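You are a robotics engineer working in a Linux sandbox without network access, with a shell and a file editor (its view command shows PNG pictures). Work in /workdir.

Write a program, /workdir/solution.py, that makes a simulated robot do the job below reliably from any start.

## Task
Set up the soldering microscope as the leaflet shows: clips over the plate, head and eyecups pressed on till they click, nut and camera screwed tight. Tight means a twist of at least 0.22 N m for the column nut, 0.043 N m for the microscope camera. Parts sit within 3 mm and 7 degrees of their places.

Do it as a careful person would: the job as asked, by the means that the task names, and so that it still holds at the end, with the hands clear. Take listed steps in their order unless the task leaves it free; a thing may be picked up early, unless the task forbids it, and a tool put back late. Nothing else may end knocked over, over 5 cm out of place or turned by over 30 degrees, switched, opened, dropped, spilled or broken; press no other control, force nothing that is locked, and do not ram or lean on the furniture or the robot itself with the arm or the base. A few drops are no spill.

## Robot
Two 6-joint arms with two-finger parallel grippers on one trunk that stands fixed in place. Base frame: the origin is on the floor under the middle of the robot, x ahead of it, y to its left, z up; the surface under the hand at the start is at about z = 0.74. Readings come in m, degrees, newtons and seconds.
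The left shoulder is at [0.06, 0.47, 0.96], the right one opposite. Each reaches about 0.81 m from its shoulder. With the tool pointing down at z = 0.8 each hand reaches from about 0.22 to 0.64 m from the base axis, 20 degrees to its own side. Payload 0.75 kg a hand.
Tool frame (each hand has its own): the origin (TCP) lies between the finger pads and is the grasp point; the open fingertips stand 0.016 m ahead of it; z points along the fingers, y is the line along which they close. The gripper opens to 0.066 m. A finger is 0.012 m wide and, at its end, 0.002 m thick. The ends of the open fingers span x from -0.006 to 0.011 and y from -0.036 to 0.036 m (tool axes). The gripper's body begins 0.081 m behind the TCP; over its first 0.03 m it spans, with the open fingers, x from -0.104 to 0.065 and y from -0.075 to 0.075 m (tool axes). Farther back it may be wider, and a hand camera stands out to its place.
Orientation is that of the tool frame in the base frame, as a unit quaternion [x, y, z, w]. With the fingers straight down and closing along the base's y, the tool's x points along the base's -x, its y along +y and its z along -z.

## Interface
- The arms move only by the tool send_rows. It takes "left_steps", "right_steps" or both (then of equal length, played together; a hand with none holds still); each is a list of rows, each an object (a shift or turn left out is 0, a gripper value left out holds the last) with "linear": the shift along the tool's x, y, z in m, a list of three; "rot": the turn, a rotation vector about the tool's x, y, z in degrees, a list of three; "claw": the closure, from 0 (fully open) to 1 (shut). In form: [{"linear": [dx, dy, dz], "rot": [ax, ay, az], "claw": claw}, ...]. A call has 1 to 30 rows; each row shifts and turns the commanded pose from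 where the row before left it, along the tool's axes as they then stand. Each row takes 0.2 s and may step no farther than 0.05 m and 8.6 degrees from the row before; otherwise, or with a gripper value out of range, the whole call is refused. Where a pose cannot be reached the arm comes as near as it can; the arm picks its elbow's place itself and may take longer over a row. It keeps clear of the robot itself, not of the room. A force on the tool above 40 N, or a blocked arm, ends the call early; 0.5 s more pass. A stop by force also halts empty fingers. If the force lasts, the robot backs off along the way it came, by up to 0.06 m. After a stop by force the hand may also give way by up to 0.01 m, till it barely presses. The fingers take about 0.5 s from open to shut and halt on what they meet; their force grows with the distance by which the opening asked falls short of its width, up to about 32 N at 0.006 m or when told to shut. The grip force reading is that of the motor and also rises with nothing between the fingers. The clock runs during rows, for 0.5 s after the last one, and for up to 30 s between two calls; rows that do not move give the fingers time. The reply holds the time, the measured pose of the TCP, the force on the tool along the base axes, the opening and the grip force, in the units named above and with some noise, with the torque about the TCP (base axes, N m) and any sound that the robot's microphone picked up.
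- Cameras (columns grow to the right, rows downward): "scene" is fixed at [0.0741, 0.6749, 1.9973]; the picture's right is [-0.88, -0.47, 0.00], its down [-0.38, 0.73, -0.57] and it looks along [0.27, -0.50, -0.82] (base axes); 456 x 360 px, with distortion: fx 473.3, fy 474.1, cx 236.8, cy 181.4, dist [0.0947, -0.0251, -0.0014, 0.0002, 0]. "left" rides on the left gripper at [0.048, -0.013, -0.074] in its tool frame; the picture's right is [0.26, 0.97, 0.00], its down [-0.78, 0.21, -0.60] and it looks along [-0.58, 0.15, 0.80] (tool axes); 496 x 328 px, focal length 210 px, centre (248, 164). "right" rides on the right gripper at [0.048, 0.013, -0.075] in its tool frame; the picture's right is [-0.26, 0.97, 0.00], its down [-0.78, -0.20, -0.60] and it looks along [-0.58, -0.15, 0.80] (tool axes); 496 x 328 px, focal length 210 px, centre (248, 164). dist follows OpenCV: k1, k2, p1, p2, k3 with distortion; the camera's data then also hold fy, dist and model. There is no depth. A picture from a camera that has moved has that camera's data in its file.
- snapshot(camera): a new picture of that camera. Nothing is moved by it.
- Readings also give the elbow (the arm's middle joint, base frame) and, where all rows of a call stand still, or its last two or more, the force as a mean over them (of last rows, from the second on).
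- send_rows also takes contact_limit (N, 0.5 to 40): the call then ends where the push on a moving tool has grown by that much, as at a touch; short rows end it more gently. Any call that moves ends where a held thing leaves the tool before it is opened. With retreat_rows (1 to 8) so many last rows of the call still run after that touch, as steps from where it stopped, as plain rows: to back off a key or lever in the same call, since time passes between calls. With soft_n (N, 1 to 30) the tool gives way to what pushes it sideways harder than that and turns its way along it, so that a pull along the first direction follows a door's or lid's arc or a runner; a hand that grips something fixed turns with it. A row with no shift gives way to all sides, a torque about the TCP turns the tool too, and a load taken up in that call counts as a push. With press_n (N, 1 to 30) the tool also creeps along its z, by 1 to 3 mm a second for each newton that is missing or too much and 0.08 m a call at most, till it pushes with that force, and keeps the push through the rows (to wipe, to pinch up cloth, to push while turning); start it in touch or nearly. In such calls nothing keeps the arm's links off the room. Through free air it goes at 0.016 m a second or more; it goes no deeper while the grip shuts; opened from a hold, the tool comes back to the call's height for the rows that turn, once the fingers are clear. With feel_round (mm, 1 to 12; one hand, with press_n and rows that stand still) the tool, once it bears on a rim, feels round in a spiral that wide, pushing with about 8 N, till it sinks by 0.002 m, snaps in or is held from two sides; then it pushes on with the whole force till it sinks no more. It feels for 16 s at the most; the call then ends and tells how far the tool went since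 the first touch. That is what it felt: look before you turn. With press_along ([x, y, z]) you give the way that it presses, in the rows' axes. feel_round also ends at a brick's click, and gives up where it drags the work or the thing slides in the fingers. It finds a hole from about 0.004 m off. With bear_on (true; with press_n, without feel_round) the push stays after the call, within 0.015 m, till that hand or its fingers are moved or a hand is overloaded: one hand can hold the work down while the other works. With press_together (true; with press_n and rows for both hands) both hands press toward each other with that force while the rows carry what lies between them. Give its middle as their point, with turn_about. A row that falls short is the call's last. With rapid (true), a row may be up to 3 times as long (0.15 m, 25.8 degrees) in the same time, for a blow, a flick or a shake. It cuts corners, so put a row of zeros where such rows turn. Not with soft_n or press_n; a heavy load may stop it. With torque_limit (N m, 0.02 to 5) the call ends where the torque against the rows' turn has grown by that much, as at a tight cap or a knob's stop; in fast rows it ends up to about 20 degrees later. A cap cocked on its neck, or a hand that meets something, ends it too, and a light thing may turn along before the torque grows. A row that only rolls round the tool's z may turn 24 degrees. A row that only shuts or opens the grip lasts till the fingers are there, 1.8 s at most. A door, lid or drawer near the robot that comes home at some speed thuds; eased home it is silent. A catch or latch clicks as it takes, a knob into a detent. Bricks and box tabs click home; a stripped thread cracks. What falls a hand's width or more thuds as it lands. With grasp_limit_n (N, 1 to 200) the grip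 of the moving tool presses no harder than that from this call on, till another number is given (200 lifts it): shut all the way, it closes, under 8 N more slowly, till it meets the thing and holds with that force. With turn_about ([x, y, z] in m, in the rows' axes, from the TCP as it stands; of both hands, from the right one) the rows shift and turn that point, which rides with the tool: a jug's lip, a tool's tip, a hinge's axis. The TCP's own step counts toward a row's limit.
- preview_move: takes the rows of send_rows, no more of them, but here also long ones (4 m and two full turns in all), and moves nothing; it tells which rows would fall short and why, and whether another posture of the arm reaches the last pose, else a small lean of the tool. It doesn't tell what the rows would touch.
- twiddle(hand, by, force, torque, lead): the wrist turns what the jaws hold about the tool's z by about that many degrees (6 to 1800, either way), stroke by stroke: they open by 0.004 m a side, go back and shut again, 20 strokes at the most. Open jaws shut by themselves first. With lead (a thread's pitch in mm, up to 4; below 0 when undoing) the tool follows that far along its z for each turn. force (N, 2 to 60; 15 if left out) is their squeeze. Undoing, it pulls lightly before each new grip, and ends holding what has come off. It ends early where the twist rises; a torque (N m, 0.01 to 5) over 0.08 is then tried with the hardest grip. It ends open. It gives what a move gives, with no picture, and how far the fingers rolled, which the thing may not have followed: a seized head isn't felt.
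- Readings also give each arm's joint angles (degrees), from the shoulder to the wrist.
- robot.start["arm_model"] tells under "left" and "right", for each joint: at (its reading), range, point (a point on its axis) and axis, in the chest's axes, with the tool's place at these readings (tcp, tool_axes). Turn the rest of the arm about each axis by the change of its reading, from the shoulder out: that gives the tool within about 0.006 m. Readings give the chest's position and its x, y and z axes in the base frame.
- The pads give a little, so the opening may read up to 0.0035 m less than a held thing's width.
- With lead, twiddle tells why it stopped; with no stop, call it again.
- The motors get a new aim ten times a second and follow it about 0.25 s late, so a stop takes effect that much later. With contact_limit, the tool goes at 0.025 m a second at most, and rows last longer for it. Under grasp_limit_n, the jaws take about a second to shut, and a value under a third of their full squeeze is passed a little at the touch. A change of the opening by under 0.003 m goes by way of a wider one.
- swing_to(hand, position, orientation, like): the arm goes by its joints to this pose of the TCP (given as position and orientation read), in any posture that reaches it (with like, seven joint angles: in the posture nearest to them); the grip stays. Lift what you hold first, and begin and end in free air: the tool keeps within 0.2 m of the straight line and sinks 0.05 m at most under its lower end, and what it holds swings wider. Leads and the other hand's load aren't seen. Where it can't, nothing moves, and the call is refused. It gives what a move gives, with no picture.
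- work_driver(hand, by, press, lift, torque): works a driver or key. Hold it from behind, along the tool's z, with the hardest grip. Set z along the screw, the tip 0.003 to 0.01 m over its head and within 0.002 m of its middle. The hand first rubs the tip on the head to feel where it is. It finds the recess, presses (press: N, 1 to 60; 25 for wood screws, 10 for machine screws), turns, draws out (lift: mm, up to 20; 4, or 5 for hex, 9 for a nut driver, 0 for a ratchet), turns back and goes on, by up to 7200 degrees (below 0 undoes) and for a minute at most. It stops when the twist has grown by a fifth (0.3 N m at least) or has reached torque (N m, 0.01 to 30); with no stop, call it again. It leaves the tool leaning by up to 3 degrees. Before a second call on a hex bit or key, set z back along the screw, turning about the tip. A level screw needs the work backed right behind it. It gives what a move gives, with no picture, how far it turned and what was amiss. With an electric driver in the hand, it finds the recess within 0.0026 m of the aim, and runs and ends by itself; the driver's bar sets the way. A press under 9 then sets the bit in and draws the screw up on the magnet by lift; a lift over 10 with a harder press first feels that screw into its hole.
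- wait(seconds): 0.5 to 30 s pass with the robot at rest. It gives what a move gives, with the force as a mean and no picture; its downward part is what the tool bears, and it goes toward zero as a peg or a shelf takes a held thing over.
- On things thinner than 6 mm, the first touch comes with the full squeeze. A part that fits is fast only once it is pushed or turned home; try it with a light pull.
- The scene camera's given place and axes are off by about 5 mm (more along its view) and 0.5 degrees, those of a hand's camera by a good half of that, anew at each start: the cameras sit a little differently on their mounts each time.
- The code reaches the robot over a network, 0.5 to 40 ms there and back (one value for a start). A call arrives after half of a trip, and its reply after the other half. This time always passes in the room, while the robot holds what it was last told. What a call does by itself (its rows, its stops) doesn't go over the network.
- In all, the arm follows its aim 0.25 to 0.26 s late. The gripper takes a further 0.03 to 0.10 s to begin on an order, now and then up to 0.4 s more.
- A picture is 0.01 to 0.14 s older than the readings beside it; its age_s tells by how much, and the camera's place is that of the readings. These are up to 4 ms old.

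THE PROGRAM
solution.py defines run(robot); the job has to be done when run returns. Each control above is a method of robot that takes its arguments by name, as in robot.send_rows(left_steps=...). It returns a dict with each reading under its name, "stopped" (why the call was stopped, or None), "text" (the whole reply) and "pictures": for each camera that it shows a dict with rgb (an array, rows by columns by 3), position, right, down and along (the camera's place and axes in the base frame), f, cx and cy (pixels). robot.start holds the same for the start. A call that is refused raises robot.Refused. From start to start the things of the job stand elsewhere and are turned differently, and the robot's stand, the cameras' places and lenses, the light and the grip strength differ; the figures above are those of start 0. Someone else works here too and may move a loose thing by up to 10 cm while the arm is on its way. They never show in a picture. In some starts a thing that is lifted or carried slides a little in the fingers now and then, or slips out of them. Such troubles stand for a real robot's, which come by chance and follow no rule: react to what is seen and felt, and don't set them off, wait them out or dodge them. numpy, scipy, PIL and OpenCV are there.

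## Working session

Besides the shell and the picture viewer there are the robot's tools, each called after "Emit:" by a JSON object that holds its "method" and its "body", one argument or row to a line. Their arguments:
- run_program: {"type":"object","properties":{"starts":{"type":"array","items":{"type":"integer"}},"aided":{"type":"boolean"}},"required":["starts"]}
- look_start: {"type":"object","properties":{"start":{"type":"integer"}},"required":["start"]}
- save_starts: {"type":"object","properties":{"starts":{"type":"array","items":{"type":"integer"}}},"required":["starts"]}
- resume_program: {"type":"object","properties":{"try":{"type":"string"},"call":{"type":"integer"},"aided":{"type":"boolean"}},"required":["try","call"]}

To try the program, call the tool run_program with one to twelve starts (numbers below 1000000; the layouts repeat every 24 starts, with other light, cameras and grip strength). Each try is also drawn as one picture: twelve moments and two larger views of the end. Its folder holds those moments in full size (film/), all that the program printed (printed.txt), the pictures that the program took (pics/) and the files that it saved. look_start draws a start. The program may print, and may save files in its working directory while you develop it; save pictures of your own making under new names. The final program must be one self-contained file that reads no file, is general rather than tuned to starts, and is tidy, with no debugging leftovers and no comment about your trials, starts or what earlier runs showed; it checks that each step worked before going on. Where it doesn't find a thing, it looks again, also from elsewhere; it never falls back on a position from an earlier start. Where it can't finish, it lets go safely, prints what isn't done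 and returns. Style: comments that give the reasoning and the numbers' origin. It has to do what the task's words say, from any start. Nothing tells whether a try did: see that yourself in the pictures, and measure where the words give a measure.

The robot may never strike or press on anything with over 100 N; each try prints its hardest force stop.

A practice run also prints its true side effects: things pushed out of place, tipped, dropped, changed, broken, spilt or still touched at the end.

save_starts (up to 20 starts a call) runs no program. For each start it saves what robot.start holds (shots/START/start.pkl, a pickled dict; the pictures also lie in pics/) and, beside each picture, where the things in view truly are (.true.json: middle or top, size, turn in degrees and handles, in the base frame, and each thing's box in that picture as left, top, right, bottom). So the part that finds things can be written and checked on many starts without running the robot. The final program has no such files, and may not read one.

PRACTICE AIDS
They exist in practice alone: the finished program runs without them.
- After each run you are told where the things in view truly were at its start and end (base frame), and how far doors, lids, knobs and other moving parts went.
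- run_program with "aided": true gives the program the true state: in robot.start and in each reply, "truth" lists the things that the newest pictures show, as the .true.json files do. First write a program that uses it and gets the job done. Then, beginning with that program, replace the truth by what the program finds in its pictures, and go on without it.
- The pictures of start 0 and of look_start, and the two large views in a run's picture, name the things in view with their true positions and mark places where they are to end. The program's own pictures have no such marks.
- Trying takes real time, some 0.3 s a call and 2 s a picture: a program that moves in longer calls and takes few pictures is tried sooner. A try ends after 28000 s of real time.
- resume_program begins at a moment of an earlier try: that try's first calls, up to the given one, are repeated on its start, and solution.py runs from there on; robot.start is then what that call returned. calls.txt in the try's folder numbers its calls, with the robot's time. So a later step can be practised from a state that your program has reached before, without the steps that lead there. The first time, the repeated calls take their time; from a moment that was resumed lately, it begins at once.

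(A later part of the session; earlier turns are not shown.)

```bash
cd /workdir; cat src/g_arm*; cat src/f_sc*
```

```text
# ---------------------------------------------------------------- knowing where a hand truly is

class Calibration:
    """What lies between the motors' readings and the true poses of tool and camera: the place of
    the arm's foot, an offset in each joint and the camera's seat on the gripper."""

    def __init__(self, chain, mount):
        self.chain, self.given = chain, mount
        self.samples = []
        # The stated errors of joints (some degrees) and mount (some mm); the foot's allowance
        # also takes up the scene camera's error in placing the board.
        self.prior = np.zeros((18, 18))
        self.prior[:6, :6] = information(np.eye(4), 12, 0.8)
        self.prior[6:12, 6:12] = np.eye(6) / (2 * DEG) ** 2
        self.prior[12:, 12:] = information(mount, (3, 3, 6), 0.3)
        self.spread = np.linalg.inv(self.prior)
        self.set(np.zeros(18))

    def set(self, values):
        foot = pose(None, self.chain.shoulder)
        self.values, self.offsets = values, values[6:12]
        self.base, self.mount = twist(foot, values[:6]) @ inv(foot), twist(self.given, values[12:])

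    def tool(self, q):
        return self.base @ self.chain.forward(q + self.offsets)

    def slopes(self, q):
        """How the camera's pose changes with each of the 18 values."""
        T = self.tool(q)
        eye, J = (T @ self.mount)[:3, 3], np.zeros((6, 18))
        J[:, :6] = np.eye(6)
        J[:3, 3:6] = np.cross(eye - self.chain.shoulder, np.eye(3))
        J[:, 6:12] = np.kron(np.eye(2), self.base[:3, :3]) @ self.chain.jacobian(q + self.offsets, apply(inv(self.base), eye))
        J[:, 12:] = np.kron(np.eye(2), T[:3, :3])
        return J

    def doubt(self, q):
        """Covariance of the camera's pose as the readings give it."""
        J = self.slopes(q)
        return J @ self.spread @ J.T + UNMODELLED

    def learn(self, views):
        """Takes in views whose cameras were fitted to the scene. Those that disagree with the rest count little."""
        self.samples = [v for v in self.samples if v not in views] + list(views)
        for _ in range(4):
            held, pull = self.prior.copy(), -self.prior @ self.values
            for view in self.samples:
                J, miss = self.slopes(view.q), difference(view.T, self.tool(view.q) @ self.mount)
                weight = np.linalg.inv(view.covariance + UNMODELLED)
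                if len(self.samples) > 3:
                    weight /= 1 + miss @ weight @ miss / 20
                held, pull = held + J.T @ weight @ J, pull + J.T @ weight @ miss
            self.spread = np.linalg.inv(held)
            self.set(self.values + self.spread @ pull)


UNMODELLED = np.diag([0.4 * MM] * 3 + [0.1 * DEG] * 3) ** 2      # the scatter that the 18 values leave


# ---------------------------------------------------------------- moving a soft arm

STIFFNESS = np.array([43, 265, 227, 10, 37, 10.0])      # N m per radian of each joint's servo


class Slack:
    """A joint comes to rest short of its command: by its sag under the arm's weight and a load, and by friction
    against the way it last went. A Kalman filter for each joint follows sag, friction and a rest,
    beginning with the values that slow sweeps of the joints give."""

    SCATTER = np.array([0.1, 0.13, 0.18, 0.14, 0.19, 0.18]) * DEG       # what no model foretells of one move

    def __init__(self):
        self.state = np.array([[0, 0.157, 0.157, 0, 0, 0], [0.17, 0.78, 0.3, 0.2, 0.2, 0.18], [0] * 6]).T * DEG
        self.spread = np.array([np.diag([0.01, 0.04 + 0.1 * half / DEG, 0.05]) ** 2 * DEG ** 2 for half in self.state[:, 1]])

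    def terms(self, weight, load, way):
        loaded = np.where(np.arange(6) == 1, 0.55 + 0.07 * np.abs(weight + load), 1)       # the shoulder rubs more under load
        return np.stack([weight, -way * loaded, np.ones_like(way)], -1)

    def lag(self, weight, load, way):
        return (self.terms(weight, load, way) * self.state).sum(-1) + load / STIFFNESS

    def forget(self, amount):
        """In another posture, or with another load, the rest is another."""
        self.spread += np.diag([0, 0.015, 0.06]) ** 2 * DEG ** 2 * amount

    def reset(self):
        self.state[:, 2] = self.spread[:, 2] = self.spread[:, :, 2] = 0
        self.spread[:, 2, 2] = (0.06 * DEG) ** 2

    def learn(self, weight, load, way, lag):
        h = self.terms(weight, load, way)
        surprise = np.clip(lag - self.lag(weight, load, way), -0.7 * DEG, 0.7 * DEG) * np.abs(way)
        # A surprise far beyond the scatter means that the command has shifted, as it may with a fixed thing in the fingers.
        self.spread[:, 2, 2] += np.maximum(surprise ** 2 - (2 * self.SCATTER) ** 2, 0) / 2
        pull = np.einsum("jab,jb->ja", self.spread, h)
        gain = pull / ((pull * h).sum(1) + self.SCATTER ** 2)[:, None] * np.abs(way)[:, None]
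        self.state += gain * surprise[:, None]
        self.spread -= gain[:, :, None] * pull[:, None, :]


class Arm:
    WIDEST = 66 * MM

    def __init__(self, robot, side, scene):
        self.robot, self.side, self.scene, self.rng = robot, side, scene, np.random.default_rng(0)
        self.chain = Chain(robot.start["arm_model"][side], scene.chest)
        self.held = self.hold = self.grasp = None       # a part, its pose in the tool's axes and how it was meant to be held
        self.source, self.retried = None, 0     # where that part lay, and how often placing it went wrong
        self.bound_for_seat = False             # or for a rest
        self.engaged = None                     # the part that the fingers are round
        self.strength = 7.8                     # N m that the shoulder lifts surely; friction stalls it from 8 on
        self.read(robot.start)
        self.cal = Calibration(self.chain, inv(self.chain.forward(self.q)) @ View(robot.start["pictures"][side]).T)
        self.slack = Slack()
        self.command = self.resting()           # the joint angles last asked for
        self.local = np.eye(4)                  # what the latest picture adds to the calibration
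        outward = np.sign(self.chain.shoulder[1])
        self.parking = np.array([25 * outward, -25, 100, 0, 90, 0]) * DEG

    # -------- readings

    def read(self, reply):
        self.reply = reply
        T = pose(Rotation.from_quat(reply[self.side + "_orientation"]).as_matrix(), reply[self.side + "_position"])
        coarse = np.array(reply[self.side + "_joint angles"])[Chain.MOVING] * DEG * self.chain.signs
        # The pose is read more finely than the joints, and agrees with them except near a singular posture.
        fine = self.chain.solve(T, coarse)
        self.q = fine if fine is not None and np.abs(fine - coarse).max() < 1.5 * DEG else coarse
        self.opening = reply[self.side + "_gripper_width"]
        if self.held is not None:
            self.held.T = self.tool() @ self.hold
            self.held.clicked |= self.held.catch > 0 and any(sound in reply.get("heard", "") for sound in ("snap", "click"))

    def tool(self, q=None):
        return self.local @ self.cal.tool(self.q if q is None else q)

    def angles(self, T):
        """Joint readings at which the tool is truly at these poses, the wrist bent the usual way."""
        return self.chain.solve_all(inv(self.local @ self.cal.base) @ T)[..., 0, :] - self.cal.offsets

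    def room(self, q):
        """Degrees left to a joint's stop or to a straight wrist, at which its rolls would race."""
        return np.minimum(self.chain.room(q), np.nan_to_num(np.degrees(q[..., 4]) - 8, nan=-99))

    def look(self):
        view = View(self.robot.snapshot(camera=self.side)["pictures"][self.side])
        view.arm, view.q = self, self.q.copy()
        view.near = [Thing(finger_shape(self.opening), inv(self.cal.mount), "fingers")]
        self.expect(view)
        return view

    def expect(self, view):
        """Puts a view's camera where the readings have it."""
        view.T = self.cal.tool(view.q) @ self.cal.mount
        view.prior, view.info = view.T.copy(), np.linalg.inv(self.cal.doubt(view.q))

    # -------- commands

    def call(self, method, **arguments):
        try:
            reply = method(**arguments)
        except self.robot.Refused as refusal:
            raise NoWay(f"the {self.side} arm refused a move: {refusal}")
        self.read(reply)
        if reply["stopped"]:
            self.command = self.q               # a stop sets the command to the measured pose
            self.slack.reset()
            raise Trouble(f"the {self.side} arm was stopped: {reply['stopped']}")
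        if any("out of reach" in key for key in reply):
            self.slack.reset()
            self.command = self.resting()
            raise Trouble(f"the {self.side} arm fell short")

    def torque(self, q, force, point):
        """What a force at a point of the held part puts on each joint."""
        point = (self.chain.forward(q) @ self.hold @ np.r_[point, 1])[..., :3]
        return force @ self.chain.jacobian(q, point)[..., :3, :]

    def weights(self, q):
        """The joints' torques from the arm's own weight and from that of the held part."""
        load = 0 * q if self.held is None else self.torque(q, -9.81 * self.held.mass * EZ, self.held.shape.middle)
        return self.chain.weight(q), load

    def spare(self, q, part):
        """N m that the shoulder has left for rising with a part in the hand. Its sag shows the arm to weigh 0.73 of the typical."""
        reach = np.linalg.norm((self.chain.forward(q)[..., :3, 3] - self.chain.shoulder)[..., :2], axis=-1)
        return self.strength - 0.73 * self.chain.weight(q)[..., 1] - (0 if part is None else 9.81 * part.mass * reach)

    def resting(self):
        """The command under which the arm stays as it is and presses on nothing."""
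        return self.q - self.slack.lag(*self.weights(self.q), np.zeros(6))

    def anchor(self):
        """Rows are steps from the last command; this makes that command known. For free air only."""
        self.slack.reset()
        command = self.resting()
        T = self.chain.forward(command)
        self.call(self.robot.swing_to, hand=self.side, position=T[:3, 3].tolist(),
                  orientation=Rotation.from_matrix(T[:3, :3]).as_quat().tolist(), like=list(self.reply[self.side + "_joint angles"]))
        self.command = command

    def rows_to(self, commands):
        """The rows that take the command through these joint angles."""
        last, rows = self.command, []
        for command in commands:
            whole = difference(self.chain.forward(command), self.chain.forward(last))
            pieces = int(max(np.linalg.norm(whole[:3]) / 0.046, np.linalg.norm(whole[3:]) / (8.2 * DEG))) + 1
            along = self.chain.forward(np.linspace(last, command, pieces + 1))
            steps = [inv(a) @ b for a, b in zip(along, along[1:])]
            rows += [{"linear": D[:3, 3].tolist(), "rot": (rotvec(D[:3, :3]) / DEG).tolist()} for D in steps]
            last = command
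        self.command = last
        return rows

    def send(self, rows, **limits):
        for first in range(0, len(rows), 30):
            self.call(self.robot.send_rows, **{self.side + "_steps": rows[first:first + 30]}, **limits)

    def play(self, path, push=np.zeros((1, 6)), free=True):
        """Leads the joints along a path of readings, one a row. `push` is a torque (N m, per row and
        joint) that they are to exert on top. A joint with less far to go than its scatter is left in
        the middle of its friction, where it stays put."""
        path = np.atleast_2d(path)
        ways, way, reached = [], np.clip(push[-1] / 0.2, -1, 1), self.q
        for q in path:
            going = np.abs(q - reached) > 0.6 * Slack.SCATTER
            way, reached = np.where(going, np.sign(q - reached), way), np.where(going, q, reached)
            ways.append(way)
        weight, load = self.weights(path)
        self.send(self.rows_to(path - self.slack.lag(weight, load - push, np.array(ways))))
        if free:
            self.slack.learn(*self.weights(self.q), way, self.q - self.command)

    def straight(self, T, step):
        """The joints' path for a straight move of the tool, `step` m a row."""
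        here = self.tool()
        whole = difference(T, here)
        count = int(max(np.linalg.norm(whole[:3]), 0.2 * np.linalg.norm(whole[3:])) / step) + 1
        path = self.angles(np.array([twist(here, whole * k / count) for k in range(1, count + 1)]))
        if self.chain.room(path).min() < min(self.chain.room(self.q) - 0.5, 1) \
                or np.abs(np.diff(np.vstack([self.q, path]), axis=0)).max() > 40 * DEG:
            raise NoWay(f"the {self.side} arm does not reach that far")
        return path

    def line(self, T, step=15 * MM, free=True):
        self.play(self.straight(T, step), free=free)

    def edge(self, by, locked=()):
        """Shifts the hand without some joints, and without those that would pass a stop; it tilts a little for that."""
        path, free = [self.q], ~np.isin(np.arange(6), locked)
        while len(path) <= 6:
            J = self.chain.jacobian(path[-1]) * np.outer([1, 1, 1, 0.04, 0.04, 0.04], free)
            q = path[-1] + np.clip(np.linalg.lstsq(J, np.r_[by / 6, 0, 0, 0], rcond=1e-6)[0], -5 * DEG, 5 * DEG) * free
            blocked = self.chain.rooms(q) < np.minimum(self.chain.rooms(path[-1]), 2)
            free &= ~blocked
            path += [] if blocked.any() else [q]
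        self.play(path, free=False)

    def retreat(self, T, step, free=True):
        """Draws the hand back to a pose, straight if it can."""
        try:
            self.line(T, step, free)
        except NoWay:
            self.edge(T[:3, 3] - self.tool()[:3, 3])

    def hoist(self, rise):
        """Lifts the held part. Where that is too much for the shoulder, elbow and wrist do it."""
        if self.spare(self.q, self.held) > 0:
            self.retreat(moved(self.tool(), rise * EZ), 8 * MM)
        else:
            self.edge(rise * EZ, locked=[1])

    def reach(self, T, step):
        """A straight move that is corrected once, unless it was blocked. Returns the distance that is left."""
        for _ in range(2):
            self.line(T, step)
            miss = np.linalg.norm(self.tool()[:3, 3] - T[:3, 3])
            if not 1.6 * MM < miss < 6 * MM:
                break
        return miss

    def grip(self, opening, newtons=200):
        """Sets the fingers; the joints are eased first, or the jolt would set them sliding."""
        claw = float(np.clip(1 - opening / self.WIDEST, 0, 1))
        self.send(self.rows_to([self.resting()]) + [{"claw": claw}], grasp_limit_n=newtons)

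    # -------- keeping clear

    def gaps(self, q, opening, cargo=None, skip=(), tips=0.0):
        """For postures (n, 6): how near the hand, the forearm and points that ride with the tool come to anything.
        The fingertips, whose place is known best, may be granted more, most of all at the ground, which they may touch."""
        T, joints, _ = self.chain.frames(q + self.cal.offsets)
        balls = hand_balls(round(opening, 3))
        if cargo is not None:
            balls = np.vstack([balls, np.c_[cargo, np.zeros(len(cargo))]])
        links = np.concatenate([np.linspace(joints[:, 2], joints[:, 4], 8, axis=1),
                                np.linspace(joints[:, 1], joints[:, 2], 6, axis=1)[:, 3:5]], 1)
        points = np.concatenate([carry(T, balls[:, :3]), links], 1)
        granted, radii = np.r_[tips * (balls[:, 2] > 0), np.zeros(links.shape[1])], np.r_[balls[:, 3], [32 * MM] * links.shape[1]]
        return self.scene.clearance(apply(self.local @ self.cal.base, points), radii, skip, granted)

    def route(self, goal, margin=16 * MM, detours=0):
        """A path of readings to the goal: the shortest way over raised postures that keeps clear, else over random ones too.
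        The margin covers the lag at full speed; a narrow way is gone slowly and does with less."""
        cargo = None if self.held is None else apply(self.hold, self.held.skin)

        def gaps(q):
            return self.gaps(q, self.opening, cargo, [self.held])

        def extent(a, b):
            return np.abs(b - a) @ [0.5, 0.45, 0.35, 0.12, 0.2, 0.08]       # how far the hand's parts go, at most

        nodes = [self.q, goal]
        for q in (self.q, goal):
            T = self.tool(q)
            inward = unit((self.chain.shoulder - T[:3, 3]) * [1, 1, 0])
            nodes += [self.angles(moved(T, up * EZ + back * inward))
                      for up, back in ((.04, 0), (.1, 0), (.2, 0), (.05, .05), (.12, .1), (.25, .15))]
            nodes += [np.r_[q[0], self.parking[1:3], q[3:]], np.r_[q[0], self.parking[1:]]]
            nodes += list(q + self.rng.uniform([-15, 0, -30, -90, -50, -90], [15, 0, 10, 90, 70, 90], (detours, 6)) * DEG)
        if self.spare(self.q, self.held) < 0.2:             # folding the hand inward relieves the shoulder
            waist, shoulder, elbow, roll, pitch, spin = self.q
            for raised, folded in grid([6, 14, 30], [25, 50, 75, 100]) * DEG:
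                wrist = [roll * 0.5 ** (folded / (25 * DEG)), min(pitch + folded, 120 * DEG), spin]
                nodes += [np.r_[waist, shoulder - back, max(elbow - raised, 23 * DEG) + back, wrist] for back in (0, 25 * DEG)]
        nodes = np.array(nodes[:2] + [q for q in nodes[2:] if self.room(q) > 3])
        own = gaps(nodes)
        nodes = nodes[(own > margin) | (np.arange(len(nodes)) < 2)]
        length, weak = extent(nodes[:, None], nodes) + 0.03, self.spare(nodes, self.held) < 0
        length[(nodes[:, 1] < nodes[:, None, 1]) & (weak | weak[:, None])] = np.inf
        legs = {}
        while True:
            total, before = dijkstra(length, indices=0, return_predecessors=True)
            if not np.isfinite(total[1]) and margin > 7 * MM:
                return self.route(goal, 0.63 * margin, detours + 60)
            if not np.isfinite(total[1]):
                raise NoWay(f"the {self.side} arm finds no free way")
            stops = [1]
            while stops[0] != 0:
                stops.insert(0, before[stops[0]])
            for a, b in zip(stops, stops[1:]):
                if (a, b) not in legs:
                    u = np.linspace(0, 1, int(length[a, b] / 0.015) + 2)
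                    q = nodes[a] + u[:, None] * (nodes[b] - nodes[a])
                    need = np.full(len(u), margin)
                    for end, far in ((a, u), (b, 1 - u)):
                        if end < 2:             # next to a tight start or goal less has to do
                            need = np.minimum(need, own[end] - 2 * MM + 6 * margin * far * length[a, b])
                    legs[a, b] = q, gaps(q)
                    stalls = q[-1, 1] < q[0, 1] and self.spare(q, self.held).min() < 0
                    if stalls or (legs[a, b][1] < need).any():
                        length[a, b] = np.inf
                        break
            else:
                return np.vstack([self.paced(*legs[leg]) for leg in zip(stops, stops[1:])])

    def paced(self, q, gaps):
        """Rows along a leg: full speed in the open, slower near things, at both ends and for a laden shoulder that rises."""
        T = self.chain.forward(q)
        steps = np.array([difference(b, a) for a, b in zip(T, T[1:])])
        cost = np.maximum(np.linalg.norm(steps[:, :3], axis=1) / 0.04, np.linalg.norm(steps[:, 3:], axis=1) / (7.5 * DEG))
        cost = np.maximum(cost, np.abs(np.diff(q, axis=0)).max(1) / (12 * DEG))
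        cost = np.maximum(cost, -np.diff(q[:, 1]) / DEG / (1 + 2.2 * np.maximum(self.spare(q[1:], self.held), 0)))
        cost = np.r_[0, np.cumsum(cost * np.clip(28 * MM / np.maximum(gaps[1:], MM), 1, 2.5) + 1e-9)]
        count = int(cost[-1]) + 2
        sizes = np.minimum(1, 0.5 + np.minimum(np.arange(count), np.arange(count)[::-1]))
        marks = np.cumsum(sizes) / sizes.sum() * cost[-1]
        return np.stack([np.interp(marks, cost, column) for column in q.T], 1)

    def travel(self, goal, anchored=True):
        """Goes through free air to a posture, or to the posture for a pose."""
        self.local = np.eye(4)
        goal = self.angles(goal) if goal.ndim == 2 else goal
        if self.room(goal) < 0:
            raise NoWay(f"the {self.side} arm does not reach that far")
        path = self.route(goal)
        if anchored:
            self.anchor()
        self.slack.forget(1)
        try:
            self.play(path, free=False)
        except Trouble:
            self.strength -= 0.2 * (self.spare(self.q, self.held) < 1)          # it may have stalled
            raise
        if np.abs(self.q - goal).max() > 4 * DEG:
            raise Trouble(f"the {self.side} arm fell short")

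    @property
    def parked(self):
        return np.abs(self.q - self.parking).max() < 4 * DEG

    def park(self):
        if not self.parked:
            self.travel(self.parking)


# ---------------------------------------------------------------- what stands where

TABLE_Z, BOARD_THICKNESS = 0.74, 8 * MM


class Trouble(Exception):
    """A step went wrong; the text says how."""


class NoWay(Trouble):
    """An arm cannot get somewhere; nothing has moved."""


class Scene:
    """Everything known on the table, and how near the arms come to it."""

    def __init__(self, chest):
        self.chest, self.trunk = chest, Thing(TRUNK, pose(None, chest), "trunk")
        self.table, self.board, self.holders, self.stand = self.fixed = [
            Thing(shape, np.eye(4), name)
            for shape, name in ((TABLE, "table"), (BOARD, "board"), (HOLDERS, "holders"), (STAND, "stand"))]
        self.marks = self.fixed[1:]
        self.leaflet = Thing(LEAFLET, np.eye(4), "leaflet")
        self.beside = [Thing(shape, np.eye(4)) for shape in BESIDE]
        self.kit, self.parts, self.arms = kit(self.stand), [], []       # `parts` holds those of the kit whose place is known
        self.unexplained, self.looked_into = [], []                     # spots where a picture showed something unknown

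    def set_board(self, T):
        for thing in self.fixed + self.beside:
            thing.T = T.copy()

    @property
    def things(self):
        return self.fixed + [self.trunk, self.leaflet] + self.parts

    def use(self, arm):
        """One arm works at a time; the other waits beyond its reach."""
        for other in self.arms:
            if other is not arm:
                other.park()
        return arm

    def ground(self, points):
        """The height of the table, the board or the stand's foot under each point."""
        x, y, _ = np.abs(apply(inv(self.board.T), points)).T
        return TABLE_Z + np.select([(x < 0.11) & (y < 0.08), (x < 0.145) & (y < 0.38)], [28 * MM, BOARD_THICKNESS], 0)

    def clearance(self, points, radii, skip=(), leeway=0.0, horizon=30 * MM):
        """For sets of balls (sets, balls, 3): each set's least distance from all things but those skipped; none counts
        as more than `horizon`. A ball is granted its `leeway`, and three times as much over the ground, but none at the board's edge."""
        flat = points.reshape(-1, 3)
        radii, leeway = (np.broadcast_to(values, points.shape[:2]).ravel() for values in (radii, leeway))
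        gap, lowest, raised = np.full(len(flat), horizon), flat[:, 2] - radii - horizon, flat + np.outer(3 * leeway, EZ)
        if self.table not in skip:              # other furniture adjoins the table at the same height
            gap = np.minimum(gap, raised[:, 2] - radii - TABLE_Z)
        for thing in self.things[1:] + self.beside:
            if thing in skip:
                continue
            low, high = thing.bounds()
            near = np.flatnonzero(lowest < high[2])
            reach = radii[near] + horizon
            for axis in (1, 0):
                within = (flat[near, axis] > low[axis] - reach) & (flat[near, axis] < high[axis] + reach)
                near, reach = near[within], reach[within]
            if len(near):
                balls, granted = (raised[near], 0) if thing is self.board else (flat[near], leeway[near])
                distance = thing.shape.distance(apply(inv(thing.T), balls)) - radii[near] + granted
                # The robot itself keeps its hands some 8 mm from its trunk.
                gap[near] = np.minimum(gap[near], distance - 8 * MM * (thing is self.trunk))
        return gap.reshape(points.shape[:2]).min(1, initial=horizon)
```

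```bash
cd /workdir; cat dbg.py x3.py go.sh res.sh build.sh lg.sh ed.py t52.py; cat src/l_sc*
```

```text
# ================= practice harness =================
import pickle,sys,os,traceback
np.set_printoptions(precision=1,suppress=True,linewidth=200)
CAP=3700
class Tap:
    def __init__(s,robot,n=0): s.r=robot; s.n=n; s.start=robot.start; s.Refused=robot.Refused; s.truth={}
    def __getattr__(s,k):
        f=getattr(s.r,k)
        def g(**a):
            if time.time()-DBG['t0']>CAP: raise RuntimeError('time cap')
            s.n+=1; o=f(**a); s.last=o
            if o.get('truth'): s.truth=o['truth']
            extra={k:v for k,v in o.items() if not k.startswith(('left_','right_','chest')) and k not in('t','text','pictures','truth','stopped','taken') and 'allow' not in k}
            extra={k:v for k,v in extra.items() if not k.startswith('stop')}
            if extra or o.get('stopped'): log('REPLY',k,o.get('stopped'),extra)
            return o
        return g
DBG=dict(t0=time.time(),ims=[],log=None)
def log(*a):
    r=DBG['robot']; print(f'[{r.n}]',*a,file=DBG['log'],flush=True)
def say(*a):
    log(*a); print(f"[{DBG['robot'].n}]",*a)
Job.kit=property(lambda s:s.scene.kit)
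def state(job):
    sc=job.scene; K=job.kit
    return dict(n=job.robot.n,start=DBG['start'],trunk=sc.trunk.T,board=sc.board.T,stand=sc.stand.T,leaflet=None if sc.leaflet is None else sc.leaflet.T,
      parts=[dict(T=p.T,mounted=p.mounted,done=p.done,inscene=p in sc.parts) for p in K],
      arms=[dict(values=a.cal.values,spread=a.cal.spread,samples=[(v.q,v.T,v.covariance) for v in a.cal.samples],slack=(a.slack.state,a.slack.spread),command=a.command,
        held=None if a.held is None else K.index(a.held),hold=a.hold,grasp=a.grasp and a.grasp.__dict__,local=a.local,strength=a.strength) for a in sc.arms])
def checkpoint(job,name):
    pickle.dump(state(job),open(f'ck_{job.robot.n}.pkl','wb')); log('CHECKPOINT',name,f"real {time.time()-DBG['t0']:.0f}s cpu {time.process_time():.0f}s")
def restore(robot,S):
    now=robot.start; robot.start=S['start']; job=Job(robot); sc=job.scene; sc.set_board(S['board']); sc.leaflet=None if S['leaflet'] is None else Thing(LEAFLET,S['leaflet'],'leaflet')
    sc.stand.T=S.get('stand',S['board']); sc.trunk.T=S.get('trunk',moved(sc.trunk.T,np.mean([a['values'][:3] for a in S['arms']],0)))
    for p,e in zip(job.kit,S['parts']):
        p.T=e['T']
        p.done=e.get('done',e['mounted'] and not(p.tight and p.offset()[1]>2*MM))
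        if e['mounted']: p.settle(p.offset()[1] if p.tight and p.offset()[1]>2*MM else 0)
        if e['inscene']: sc.parts.append(p)
    class V: pass
    for a,e in zip(sc.arms,S['arms']):
        a.cal.set(e['values']); a.cal.spread=e['spread']
        for q,T,c in e['samples']: v=V(); v.q,v.T,v.covariance=q,T,c; a.cal.samples.append(v)
        a.slack.state,a.slack.spread=e['slack']; a.command,a.hold,a.local=[e[k] for k in('command','hold','local')]
        a.held=None if e['held'] is None else job.kit[e['held']]
        if now is not None: a.read(now)
    return job
def start_no(): return int(os.path.basename(os.getcwd()).split('start')[1].split('_')[0])
def vs_truth(p):
    job=DBG['job']; T=[x for x in (job.robot.truth or []) if x['name']==p.name]
    if not T: return ''
    c=apply(inv(job.scene.board.T),p.middle)+stand_of(start_no())+[0,.001,0]; e=min(T,key=lambda x:np.linalg.norm(x['centre']-c))
    return f"truth-me {(e['centre']-c)/MM} tilt {e['tilt']}/{angle_between(p.T[:3,2],EZ):.0f}"
def flush_images():
    if DBG['ims']: cv2.imwrite(f"im_{DBG['robot'].n}.jpg",cv2.resize(tile(DBG['ims'],3),None,fx=.7,fy=.7,interpolation=cv2.INTER_AREA)); DBG['ims']=[]
_observe=observe
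def observe(arm,loose,earlier=(),slid=1.0,reaches=(5,3,2)):
    b={t:t.T.copy() for t in loose}; h=None if arm.held is None else arm.hold.copy()
    v,f=_observe(arm,loose,earlier,slid,reaches); q=arm.cal.tool(arm.q)
    s=f'look local {mmdeg(difference(arm.local@q,q))} stand {mmdeg(difference(arm.scene.stand.T,arm.scene.board.T))[[0,1,5]]} {f[arm.scene.stand][0]:.2f}'
    for t in loose: s+=f' | {t.name} {f[t][0]:.2f}/{f[t][1]} d{mmdeg(difference(t.T,b[t]))} {vs_truth(t)}'
    if h is not None: P=pose(None,arm.grasp.pinch); s+=f' | held {f[arm.held][0]:.2f}/{f[arm.held][1]} d{mmdeg(difference(arm.hold@P,h@P))} {vs_truth(arm.held)}'
    log(s); sc=arm.scene; K=DBG['job'].kit
    pickle.dump(dict(n=DBG['robot'].n,rgb=v.rgb,f=v.f,centre=v.centre,T=v.T,info=v.info,prior=v.prior,mount=arm.cal.mount,opening=arm.opening,board=sc.board.T,stand=sc.stand.T,parts=[(p.T,p in sc.parts,p.mounted) for p in K],
        held=None if arm.held is None else K.index(arm.held),hold=arm.hold,loose=[K.index(t) for t in loose if t in K],truth=DBG['robot'].truth),open('obs.pkl','ab'))
    im=draw(v,[t for t in sc.things if t is not arm.held],list(loose)+v.near[1:]+sc.marks,2)[:520,130:860].copy(); cv2.putText(im,str(DBG['robot'].n),(5,25),0,.8,(0,255,255),2); DBG['ims'].append(im)
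    if len(DBG['ims'])>=9: flush_images()
    return v,f
_line=Arm.line
def line(self,T,step=15*MM,free=True):
    a=self.tool(); _line(self,T,step,free); log(f'  line {np.linalg.norm(T[:3,3]-a[:3,3])/MM:.0f} miss',mmdeg(difference(self.tool(),T)),'F',np.array(self.reply[self.side+'_wrist_force']))
Arm.line=line
_learn=Slack.learn
def learn(self,w,load,way,lag):
    arm=[a for a in DBG['job'].scene.arms if a.slack is self][0]
    if arm.held is not None:
        r=(lag-self.lag(w,load,way)+self.state[:,2])*np.abs(way); g=load/arm.held.mass/STIFFNESS*np.abs(way); W=g/self.SCATTER**2
        if W@g>0: log(f'   mass {arm.held.name} {arm.held.mass+W@r/(W@g):.2f} +- {(W@g)**-.5:.2f}')
    _learn(self,w,load,way,lag)
Slack.learn=learn
_grip=Arm.grip
def grip(self,opening,**k):
    a=self.tool(); _grip(self,opening,**k); log(f'  grip {opening/MM:.1f} -> {self.opening/MM:.1f}',self.reply[self.side+'_finger_force'],mmdeg(difference(self.tool(),a)))
Arm.grip=grip
def _wrapP(name):
    f=getattr(Placing,name)
    def g(self,*a,**k):
        h=self.height; r=f(self,*a,**k)
        log(f' {name}{tuple(round(x,4) for x in a)} h {h/MM:.1f} -> {self.height/MM:.1f} off',mmdeg(difference(self.part.T,self.goal))[[0,1,3,4,5]],'F',np.array(self.arm.reply[self.arm.side+'_wrist_force'])); return r
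    setattr(Placing,name,g)
for _n in('touch','enter','lower','stir','click','press'): _wrapP(_n)
_play=Arm.play
def play(self,path,push=np.zeros((1,6)),free=True):
    a=self.tool(); _play(self,path,push,free)
    if sys._getframe(1).f_code.co_name in('press','edge'): log('   ',sys._getframe(1).f_code.co_name,'step',mmdeg(difference(self.tool(),a)),'F',np.array(self.reply[self.side+'_wrist_force']))
Arm.play=play
_repoint=repoint
def repoint(part,votes,lead):
    T=part.T; _repoint(part,votes,lead); log(f' POINT {part.name} best {wrap(2*votes.argmax(),360):.0f} {votes.max():.2f} at0 {votes[0]:.2f} turned by {heading((inv(T)@part.T)[:,0]):.0f} now {part.offset()[3]:.1f}',[x['yaw'] for x in DBG['robot'].truth or [] if x['name']==part.name])
_settle=Part.settle
def settle(self,height=0.):
    o=self.offset()
    if not self.mounted and 'job' in DBG: log('settle',self.name,np.array([o[0]/MM,o[1]/MM,o[2],o[3]]))
    _settle(self,height)
Part.settle=settle
_next=next_move
def next_move(scene,part,rng,shunned):
    t=time.time(); m=_next(scene,part,rng,shunned); log('PLAN',m.part.name,m.arm.side,f'cost {m.cost:.1f} lean {m.grasp.lean} rank {m.grasp.rank} final {m.final} {time.time()-t:.0f}s'); return m
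_fetching=fetching
def fetching(scene,part,rng,shunned):
    t=time.time(); m=_fetching(scene,part,rng,shunned)
    if m: log('PLAN fetch',m.part.name,m.arm.side,f'cost {m.cost:.1f} lean {m.grasp.lean} rank {m.grasp.rank} {time.time()-t:.0f}s')
    return m
_drive=Screwing.drive
def drive(self,d,push):
    r=_drive(self,d,push); DBG.setdefault('dr',[]).append(f"{d}:{100*r:.0f}({self.arm.opening/MM:.1f})"); return r
Screwing.drive=drive
def _wrapS(name):
    f=getattr(Screwing,name)
    def g(self):
        a=self.angle; DBG['dr']=[]
        try: f(self)
        finally:
            T=[x['yaw'] for x in DBG['robot'].truth or [] if x['name'] in(self.part.name,self.part.parent.name)]
            log(f'STROKE {self.arm.side} lean {self.grasp.lean} {a:.0f}->{self.angle:.0f} h {self.part.offset()[1]/MM:.1f} proofs {self.proofs}',*DBG['dr'],T)
    setattr(Screwing,name,g)
_wrapS('wrench'); _wrapS('clutch')
_print=print
def print(*a,**k):
    if 'file' not in k and DBG['log'] and not str(a[0]).startswith('['): log('PRINT',*a); a=(f"[{DBG['robot'].n}]",)+a
    _print(*a,**k)
def begin(robot,resume=None):
    DBG['log']=open('log.txt','w'); S=None if resume is None else pickle.load(open(resume,'rb'))
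    DBG['robot']=r=Tap(robot,S['n'] if S else 0); DBG['start']=S['start'] if S else robot.start
    DBG['job']=job=restore(r,S) if S else Job(r); return job
def report(job):
    for p in job.kit:
        if p.mounted: log('  ',p.name,'off seat',mmdeg(difference(p.T,p.seat))[:3],f'tilt {angle_between(p.T[:3,2],p.seat[:3,2]):.1f}')
def run(robot):
    job=begin(robot,RESUME)
    try:
        if not RESUME:
            job.survey(); say('survey',[round(float(getattr(p,'score',0)),2) for p in job.kit],len(job.scene.parts)); checkpoint(job,'survey')
        if len(STEPS) and STEPS[0]==0:
            for p in job.scene.parts[:]: job.pursue(p,fetching,6)
            checkpoint(job,'fetched')
        for k in STEPS:
            p=job.kit[k]; job.pursue(p,next_move,24)
            if not p.done: say('GIVEN UP',p.name); break
            flush_images(); checkpoint(job,p.name)
        job.leave()
    except Exception: say(traceback.format_exc()[-400:])
    flush_images(); report(job); say('END',[p.name for p in job.kit if not p.done],f"real {time.time()-DBG['t0']:.0f}s cpu {time.process_time():.0f}s")
#!/bin/bash
# go.sh driver.py 'RESUME expr' 'STEPS expr'
./build.sh dbg_common.py dbg.py $1 && printf "\nRESUME=$2\nSTEPS=$3\n" >> solution.py
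#!/bin/bash
# res.sh driver try call steps
./go.sh $1 "'/workdir/runs/$2/ck_$3.pkl'" "$4"
#!/bin/bash
# build.sh [extra files]: solution = src + extras
cat src/*.py > solution.py
for f in "$@"; do echo >> solution.py; cat $f >> solution.py; done
python -m py_compile solution.py && wc -l solution.py
#!/bin/bash
# lg.sh RUN FROM [TO]
awk -v a=$2 -v b=${3:-99999} '{n=substr($1,2)+0} /^\[/{p=(n>=a&&n<=b)} p' runs/$1/log.txt | grep -v "off seat" | sed -e 's/look local \[[^]]*\]/look/' -e 's/  */ /g' -e 's/\[ /[/g' -e 's/ \]/]/g' | grep -v "${X:- line\|mass}" | cut -c1-${W:-200}
import glob
def path(f):
    if '/' in f or f.endswith('.py'): return f
    L=[x for x in sorted(glob.glob('/workdir/src/*.py')) if x.split('/')[-1].startswith(f if '_' in f else f+'_')]; assert len(L)==1,(f,L); return L[0]
def sub(f,a,b,n=1):
    f=path(f); s=open(f).read(); assert s.count(a)>=1,(f,a); assert n==0 or s.count(a)==n,(f,a,s.count(a)); open(f,'w').write(s.replace(a,b))
def cut(f,a,b,new=''):
    f=path(f); s=open(f).read(); i=s.index(a); j=s.index(b,i+1) if b else len(s); open(f,'w').write(s[:i]+new+s[j:])
# dry-run the planner from the survey checkpoints
from off import *
CK={}
for d in sorted(glob.glob('runs/04[4-9]_*')+glob.glob('runs/05*_start*')):
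    L=sorted(glob.glob(d+'/ck_*.pkl'),key=lambda f:int(f.split('_')[-1][:-4]))
    if not L: continue
    S=pickle.load(open(L[0],'rb'))
    if S['n']<150 and all(p['inscene'] and not p['mounted'] for p in S['parts']): CK[int(d.split('start')[1].split('_')[0])%24]=L[0]
def dry(job,first=0,last=16):
    sc=job.scene; out=[]; t=time.time()
    if first==0:
      for p in sc.parts[:]:
        for k in range(3):
            m=fetching(sc,p,job.rng,[])
            if m is None: break
            out.append(f"FETCH {p.name.split()[-1]} {m.arm.side[0]}{m.cost:.0f}/{m.grasp.lean}"+'M'*(m.grasp.rank==MAKESHIFT)); p.T=m.target.T@m.given
      out.append(f'({time.time()-t:.0f}s)')
    for p in job.kit[first:last]:
        if p.mounted: continue
        t=time.time(); o=[]
        for k in range(6):
            try: m=next_move(sc,p,job.rng,[])
            except Trouble as e: o.append('NONE'); break
            o.append(f"{m.arm.side[0]}{m.cost:.0f}/{m.grasp.lean}"+'M'*(m.grasp.rank==MAKESHIFT)+('' if m.part is p else '('+m.part.name+')')); m.part.T=m.target.T@m.given
            if m.final: break
        p.T=p.seat; p.settle()
        if p.tight:
            b=max((Screwing(a,p) for a in sc.arms),key=lambda s:s.merit)
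            if b.merit<45: o.append(f'screw {b.merit:.0f}'); o.append('')
        if len(o)>1 or o[0]=='NONE' or m.cost>12: out.append(f"{p.name.split()[-1]}: "+'>'.join(o))
    return out
if __name__=='__main__':
    for s in map(int,sys.argv[1:]):
        if s not in CK: print(s,'no checkpoint'); continue
        t=time.time(); print(s,'; '.join(dry(load_ck(CK[s]))),f'[{time.time()-t:.0f}s]',flush=True)


# ---------------------------------------------------------------- screwing

SPIN_LEVER = 9 * MM             # the adapter spins in its port at a twist of about this times the push on it


class Screwing:
    """An arm's longest clockwise sweep about a part's axis. The arms seldom reach the top of the
    microscope with an upright hand, so the hand leans and goes round on a cone."""

    def __init__(self, arm, part):
        self.arm, self.part, self.merit = arm, part, 0
        self.angle, self.running, self.proofs = None, [], 0     # where the hand is, the twists of running down, signs of tightness
        self.opening = min(2 * part.radius + 12 * MM, arm.WIDEST)
        angles, outward = np.arange(360, -360, -5), pose(None, 4 * MM * unit(part.T[:3, 3] - arm.chain.shoulder))
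        for grasp in part.grasps:
            if abs(grasp.lean) > 50 or grasp.rank:
                continue
            tools = self.frame @ turns(EZ, angles[:72]) @ grasp.T
            q = arm.angles(np.array([outward @ tools, tools @ at(z=-45), shift(z=-part.offset()[1]) @ tools]))
            good = arm.room(q).min(0) > 6
            good[good] = arm.gaps(q[2, good], self.opening, skip=[part, part.parent]) > 4 * MM
            good, q = np.tile(good, 2), np.tile(q[2], (2, 1))
            first = 0
            for k in range(1, len(angles)):
                if not (good[k - 1] and good[k]) or np.abs(q[k] - q[k - 1]).max() > 20 * DEG:
                    first = k
                # A square is turned by whole quarters, with 10 degrees to spare.
                length = min(angles[first] - angles[k], 200)
                length = length * (length >= 40) if part.round else max(length - 10, 0) // 90 * 90
                if length / (1 + abs(grasp.lean) / 25) > self.merit:
                    self.merit, self.grasp = length / (1 + abs(grasp.lean) / 25), grasp
                    self.first, self.last = angles[k] + length + 10 * (not part.round), angles[k] + 5 * (not part.round)

    @property
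    def frame(self):
        return pose(self.part.seat[:3, :3], self.part.T[:3, 3])

    @property
    def start(self):
        """Where the fingers take hold; on a square that is at two flats."""
        return self.first - (0 if self.part.round else (self.first - self.part.offset()[3]) % 90)

    def tool(self, angle):
        return self.frame @ turn(EZ, angle) @ self.grasp.T

    def sweep(self, end, push=None):
        """Goes round to an angle, with open fingers, or with shut ones and a push downward."""
        arm, angles = self.arm, np.linspace(self.angle, end, int(abs(end - self.angle) / 8) + 2)[1:]
        path = arm.angles(np.array([shift(z=0 if push is None else -MM) @ self.tool(angle) for angle in angles]))
        if np.isnan(path).any():
            raise NoWay(f"the {arm.side} arm does not reach round the {self.part.name}")
        arm.play(path, -(push or 0) * arm.chain.jacobian(path)[:, 2], free=push is None)
        self.angle = end

    def drive(self, degrees, push):
        """Turns the gripped part clockwise, no farther than the sweep goes. Returns the twist on it in N m."""
        arm, part, end = self.arm, self.part, max(self.angle - degrees, self.last)
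        if arm.opening < part.width - 6 * MM:
            raise Trouble(f"the fingers lost the {part.name}")
        part.T = part.T @ turn(EZ, end - self.angle)
        self.sweep(end, push)
        lever = arm.tool()[:3, 3] - part.T[:3, 3]
        return arm.reply[arm.side + "_moment"][2] + np.cross(lever, arm.reply[arm.side + "_wrist_force"])[2]

    def wrench(self):
        """A stroke on the nut. Once down, its twist grows by 0.02 N m a degree, and at about twice the twist asked for
        the loose stand turns along; so the steps get short near the end, and shorter when the twist has begun to rise.
        The joints' friction, read while running down, is taken off."""
        part, rise = self.part, 0
        self.arm.grip(0, newtons=20)
        while self.angle > self.last and self.proofs < 3:
            far = part.offset()[1] > 2 * MM and not self.proofs
            twist_read = self.drive(4 if rise > 0.1 else 30 if far else 10, 0)
            rise = twist_read - np.median(self.running + [0.08] * 3)
            self.running += [twist_read] * int(rise < 0.1)
            self.proofs += int(rise > 1.25 * part.tight) + 2 * int(rise > 1.8 * part.tight)

    def clutch(self):
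        """A stroke on the camera. Once it is home, the adapter spins along under it. A push, built up over the first
        strokes, makes that take three times the twist asked for; it shows as a rise over the twist of running down."""
        part, twists = self.part, []
        push = min(4 + len(self.running), 3 * part.tight / SPIN_LEVER)
        self.arm.grip(0, newtons=1.5 * push)
        while self.angle > self.last:
            twists.append(self.drive(32, push))
        self.running.append(np.mean(twists))
        refused = len(self.running) > 10 and self.running[-1] > min(self.running) + 1.5 * part.tight
        self.proofs = self.proofs + 2 if refused else 0

    def work(self):
        """Turns the part, stroke by stroke, until it is down and has proved tight."""
        arm, part = self.arm, self.part
        arm.grasp = self.grasp
        close_in(arm, part, lambda: self.tool(self.start), self.opening)
        self.angle = self.start
        # The nut has seven turns to go and the camera three; a few more are granted.
        for count in range(int((11 if part.round else 7) * 360 / (self.first - self.last))):
            self.wrench() if part.round else self.clutch()
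            arm.grip(self.opening)
            if part.round or count % 2 == 0 or self.proofs:
                locate(arm, part)
            if self.proofs >= 3:
                break
            self.sweep(self.start)
            if np.linalg.norm(arm.tool()[:3, 3] - self.tool(self.start)[:3, 3]) > 2 * MM:
                arm.line(self.tool(self.start), 3 * MM)
        withdraw(arm)
        if self.proofs < 3 or part.offset()[1] > 2.5 * MM:
            raise Trouble(f"the {part.name} does not come tight")


def screw_home(scene, part):
    screwing = max((Screwing(arm, part) for arm in scene.arms), key=lambda one: one.merit)
    if not screwing.merit:
        raise NoWay(f"no hand can turn the {part.name}")
    scene.use(screwing.arm)
    screwing.work()
    part.settle()
    part.done = True
```

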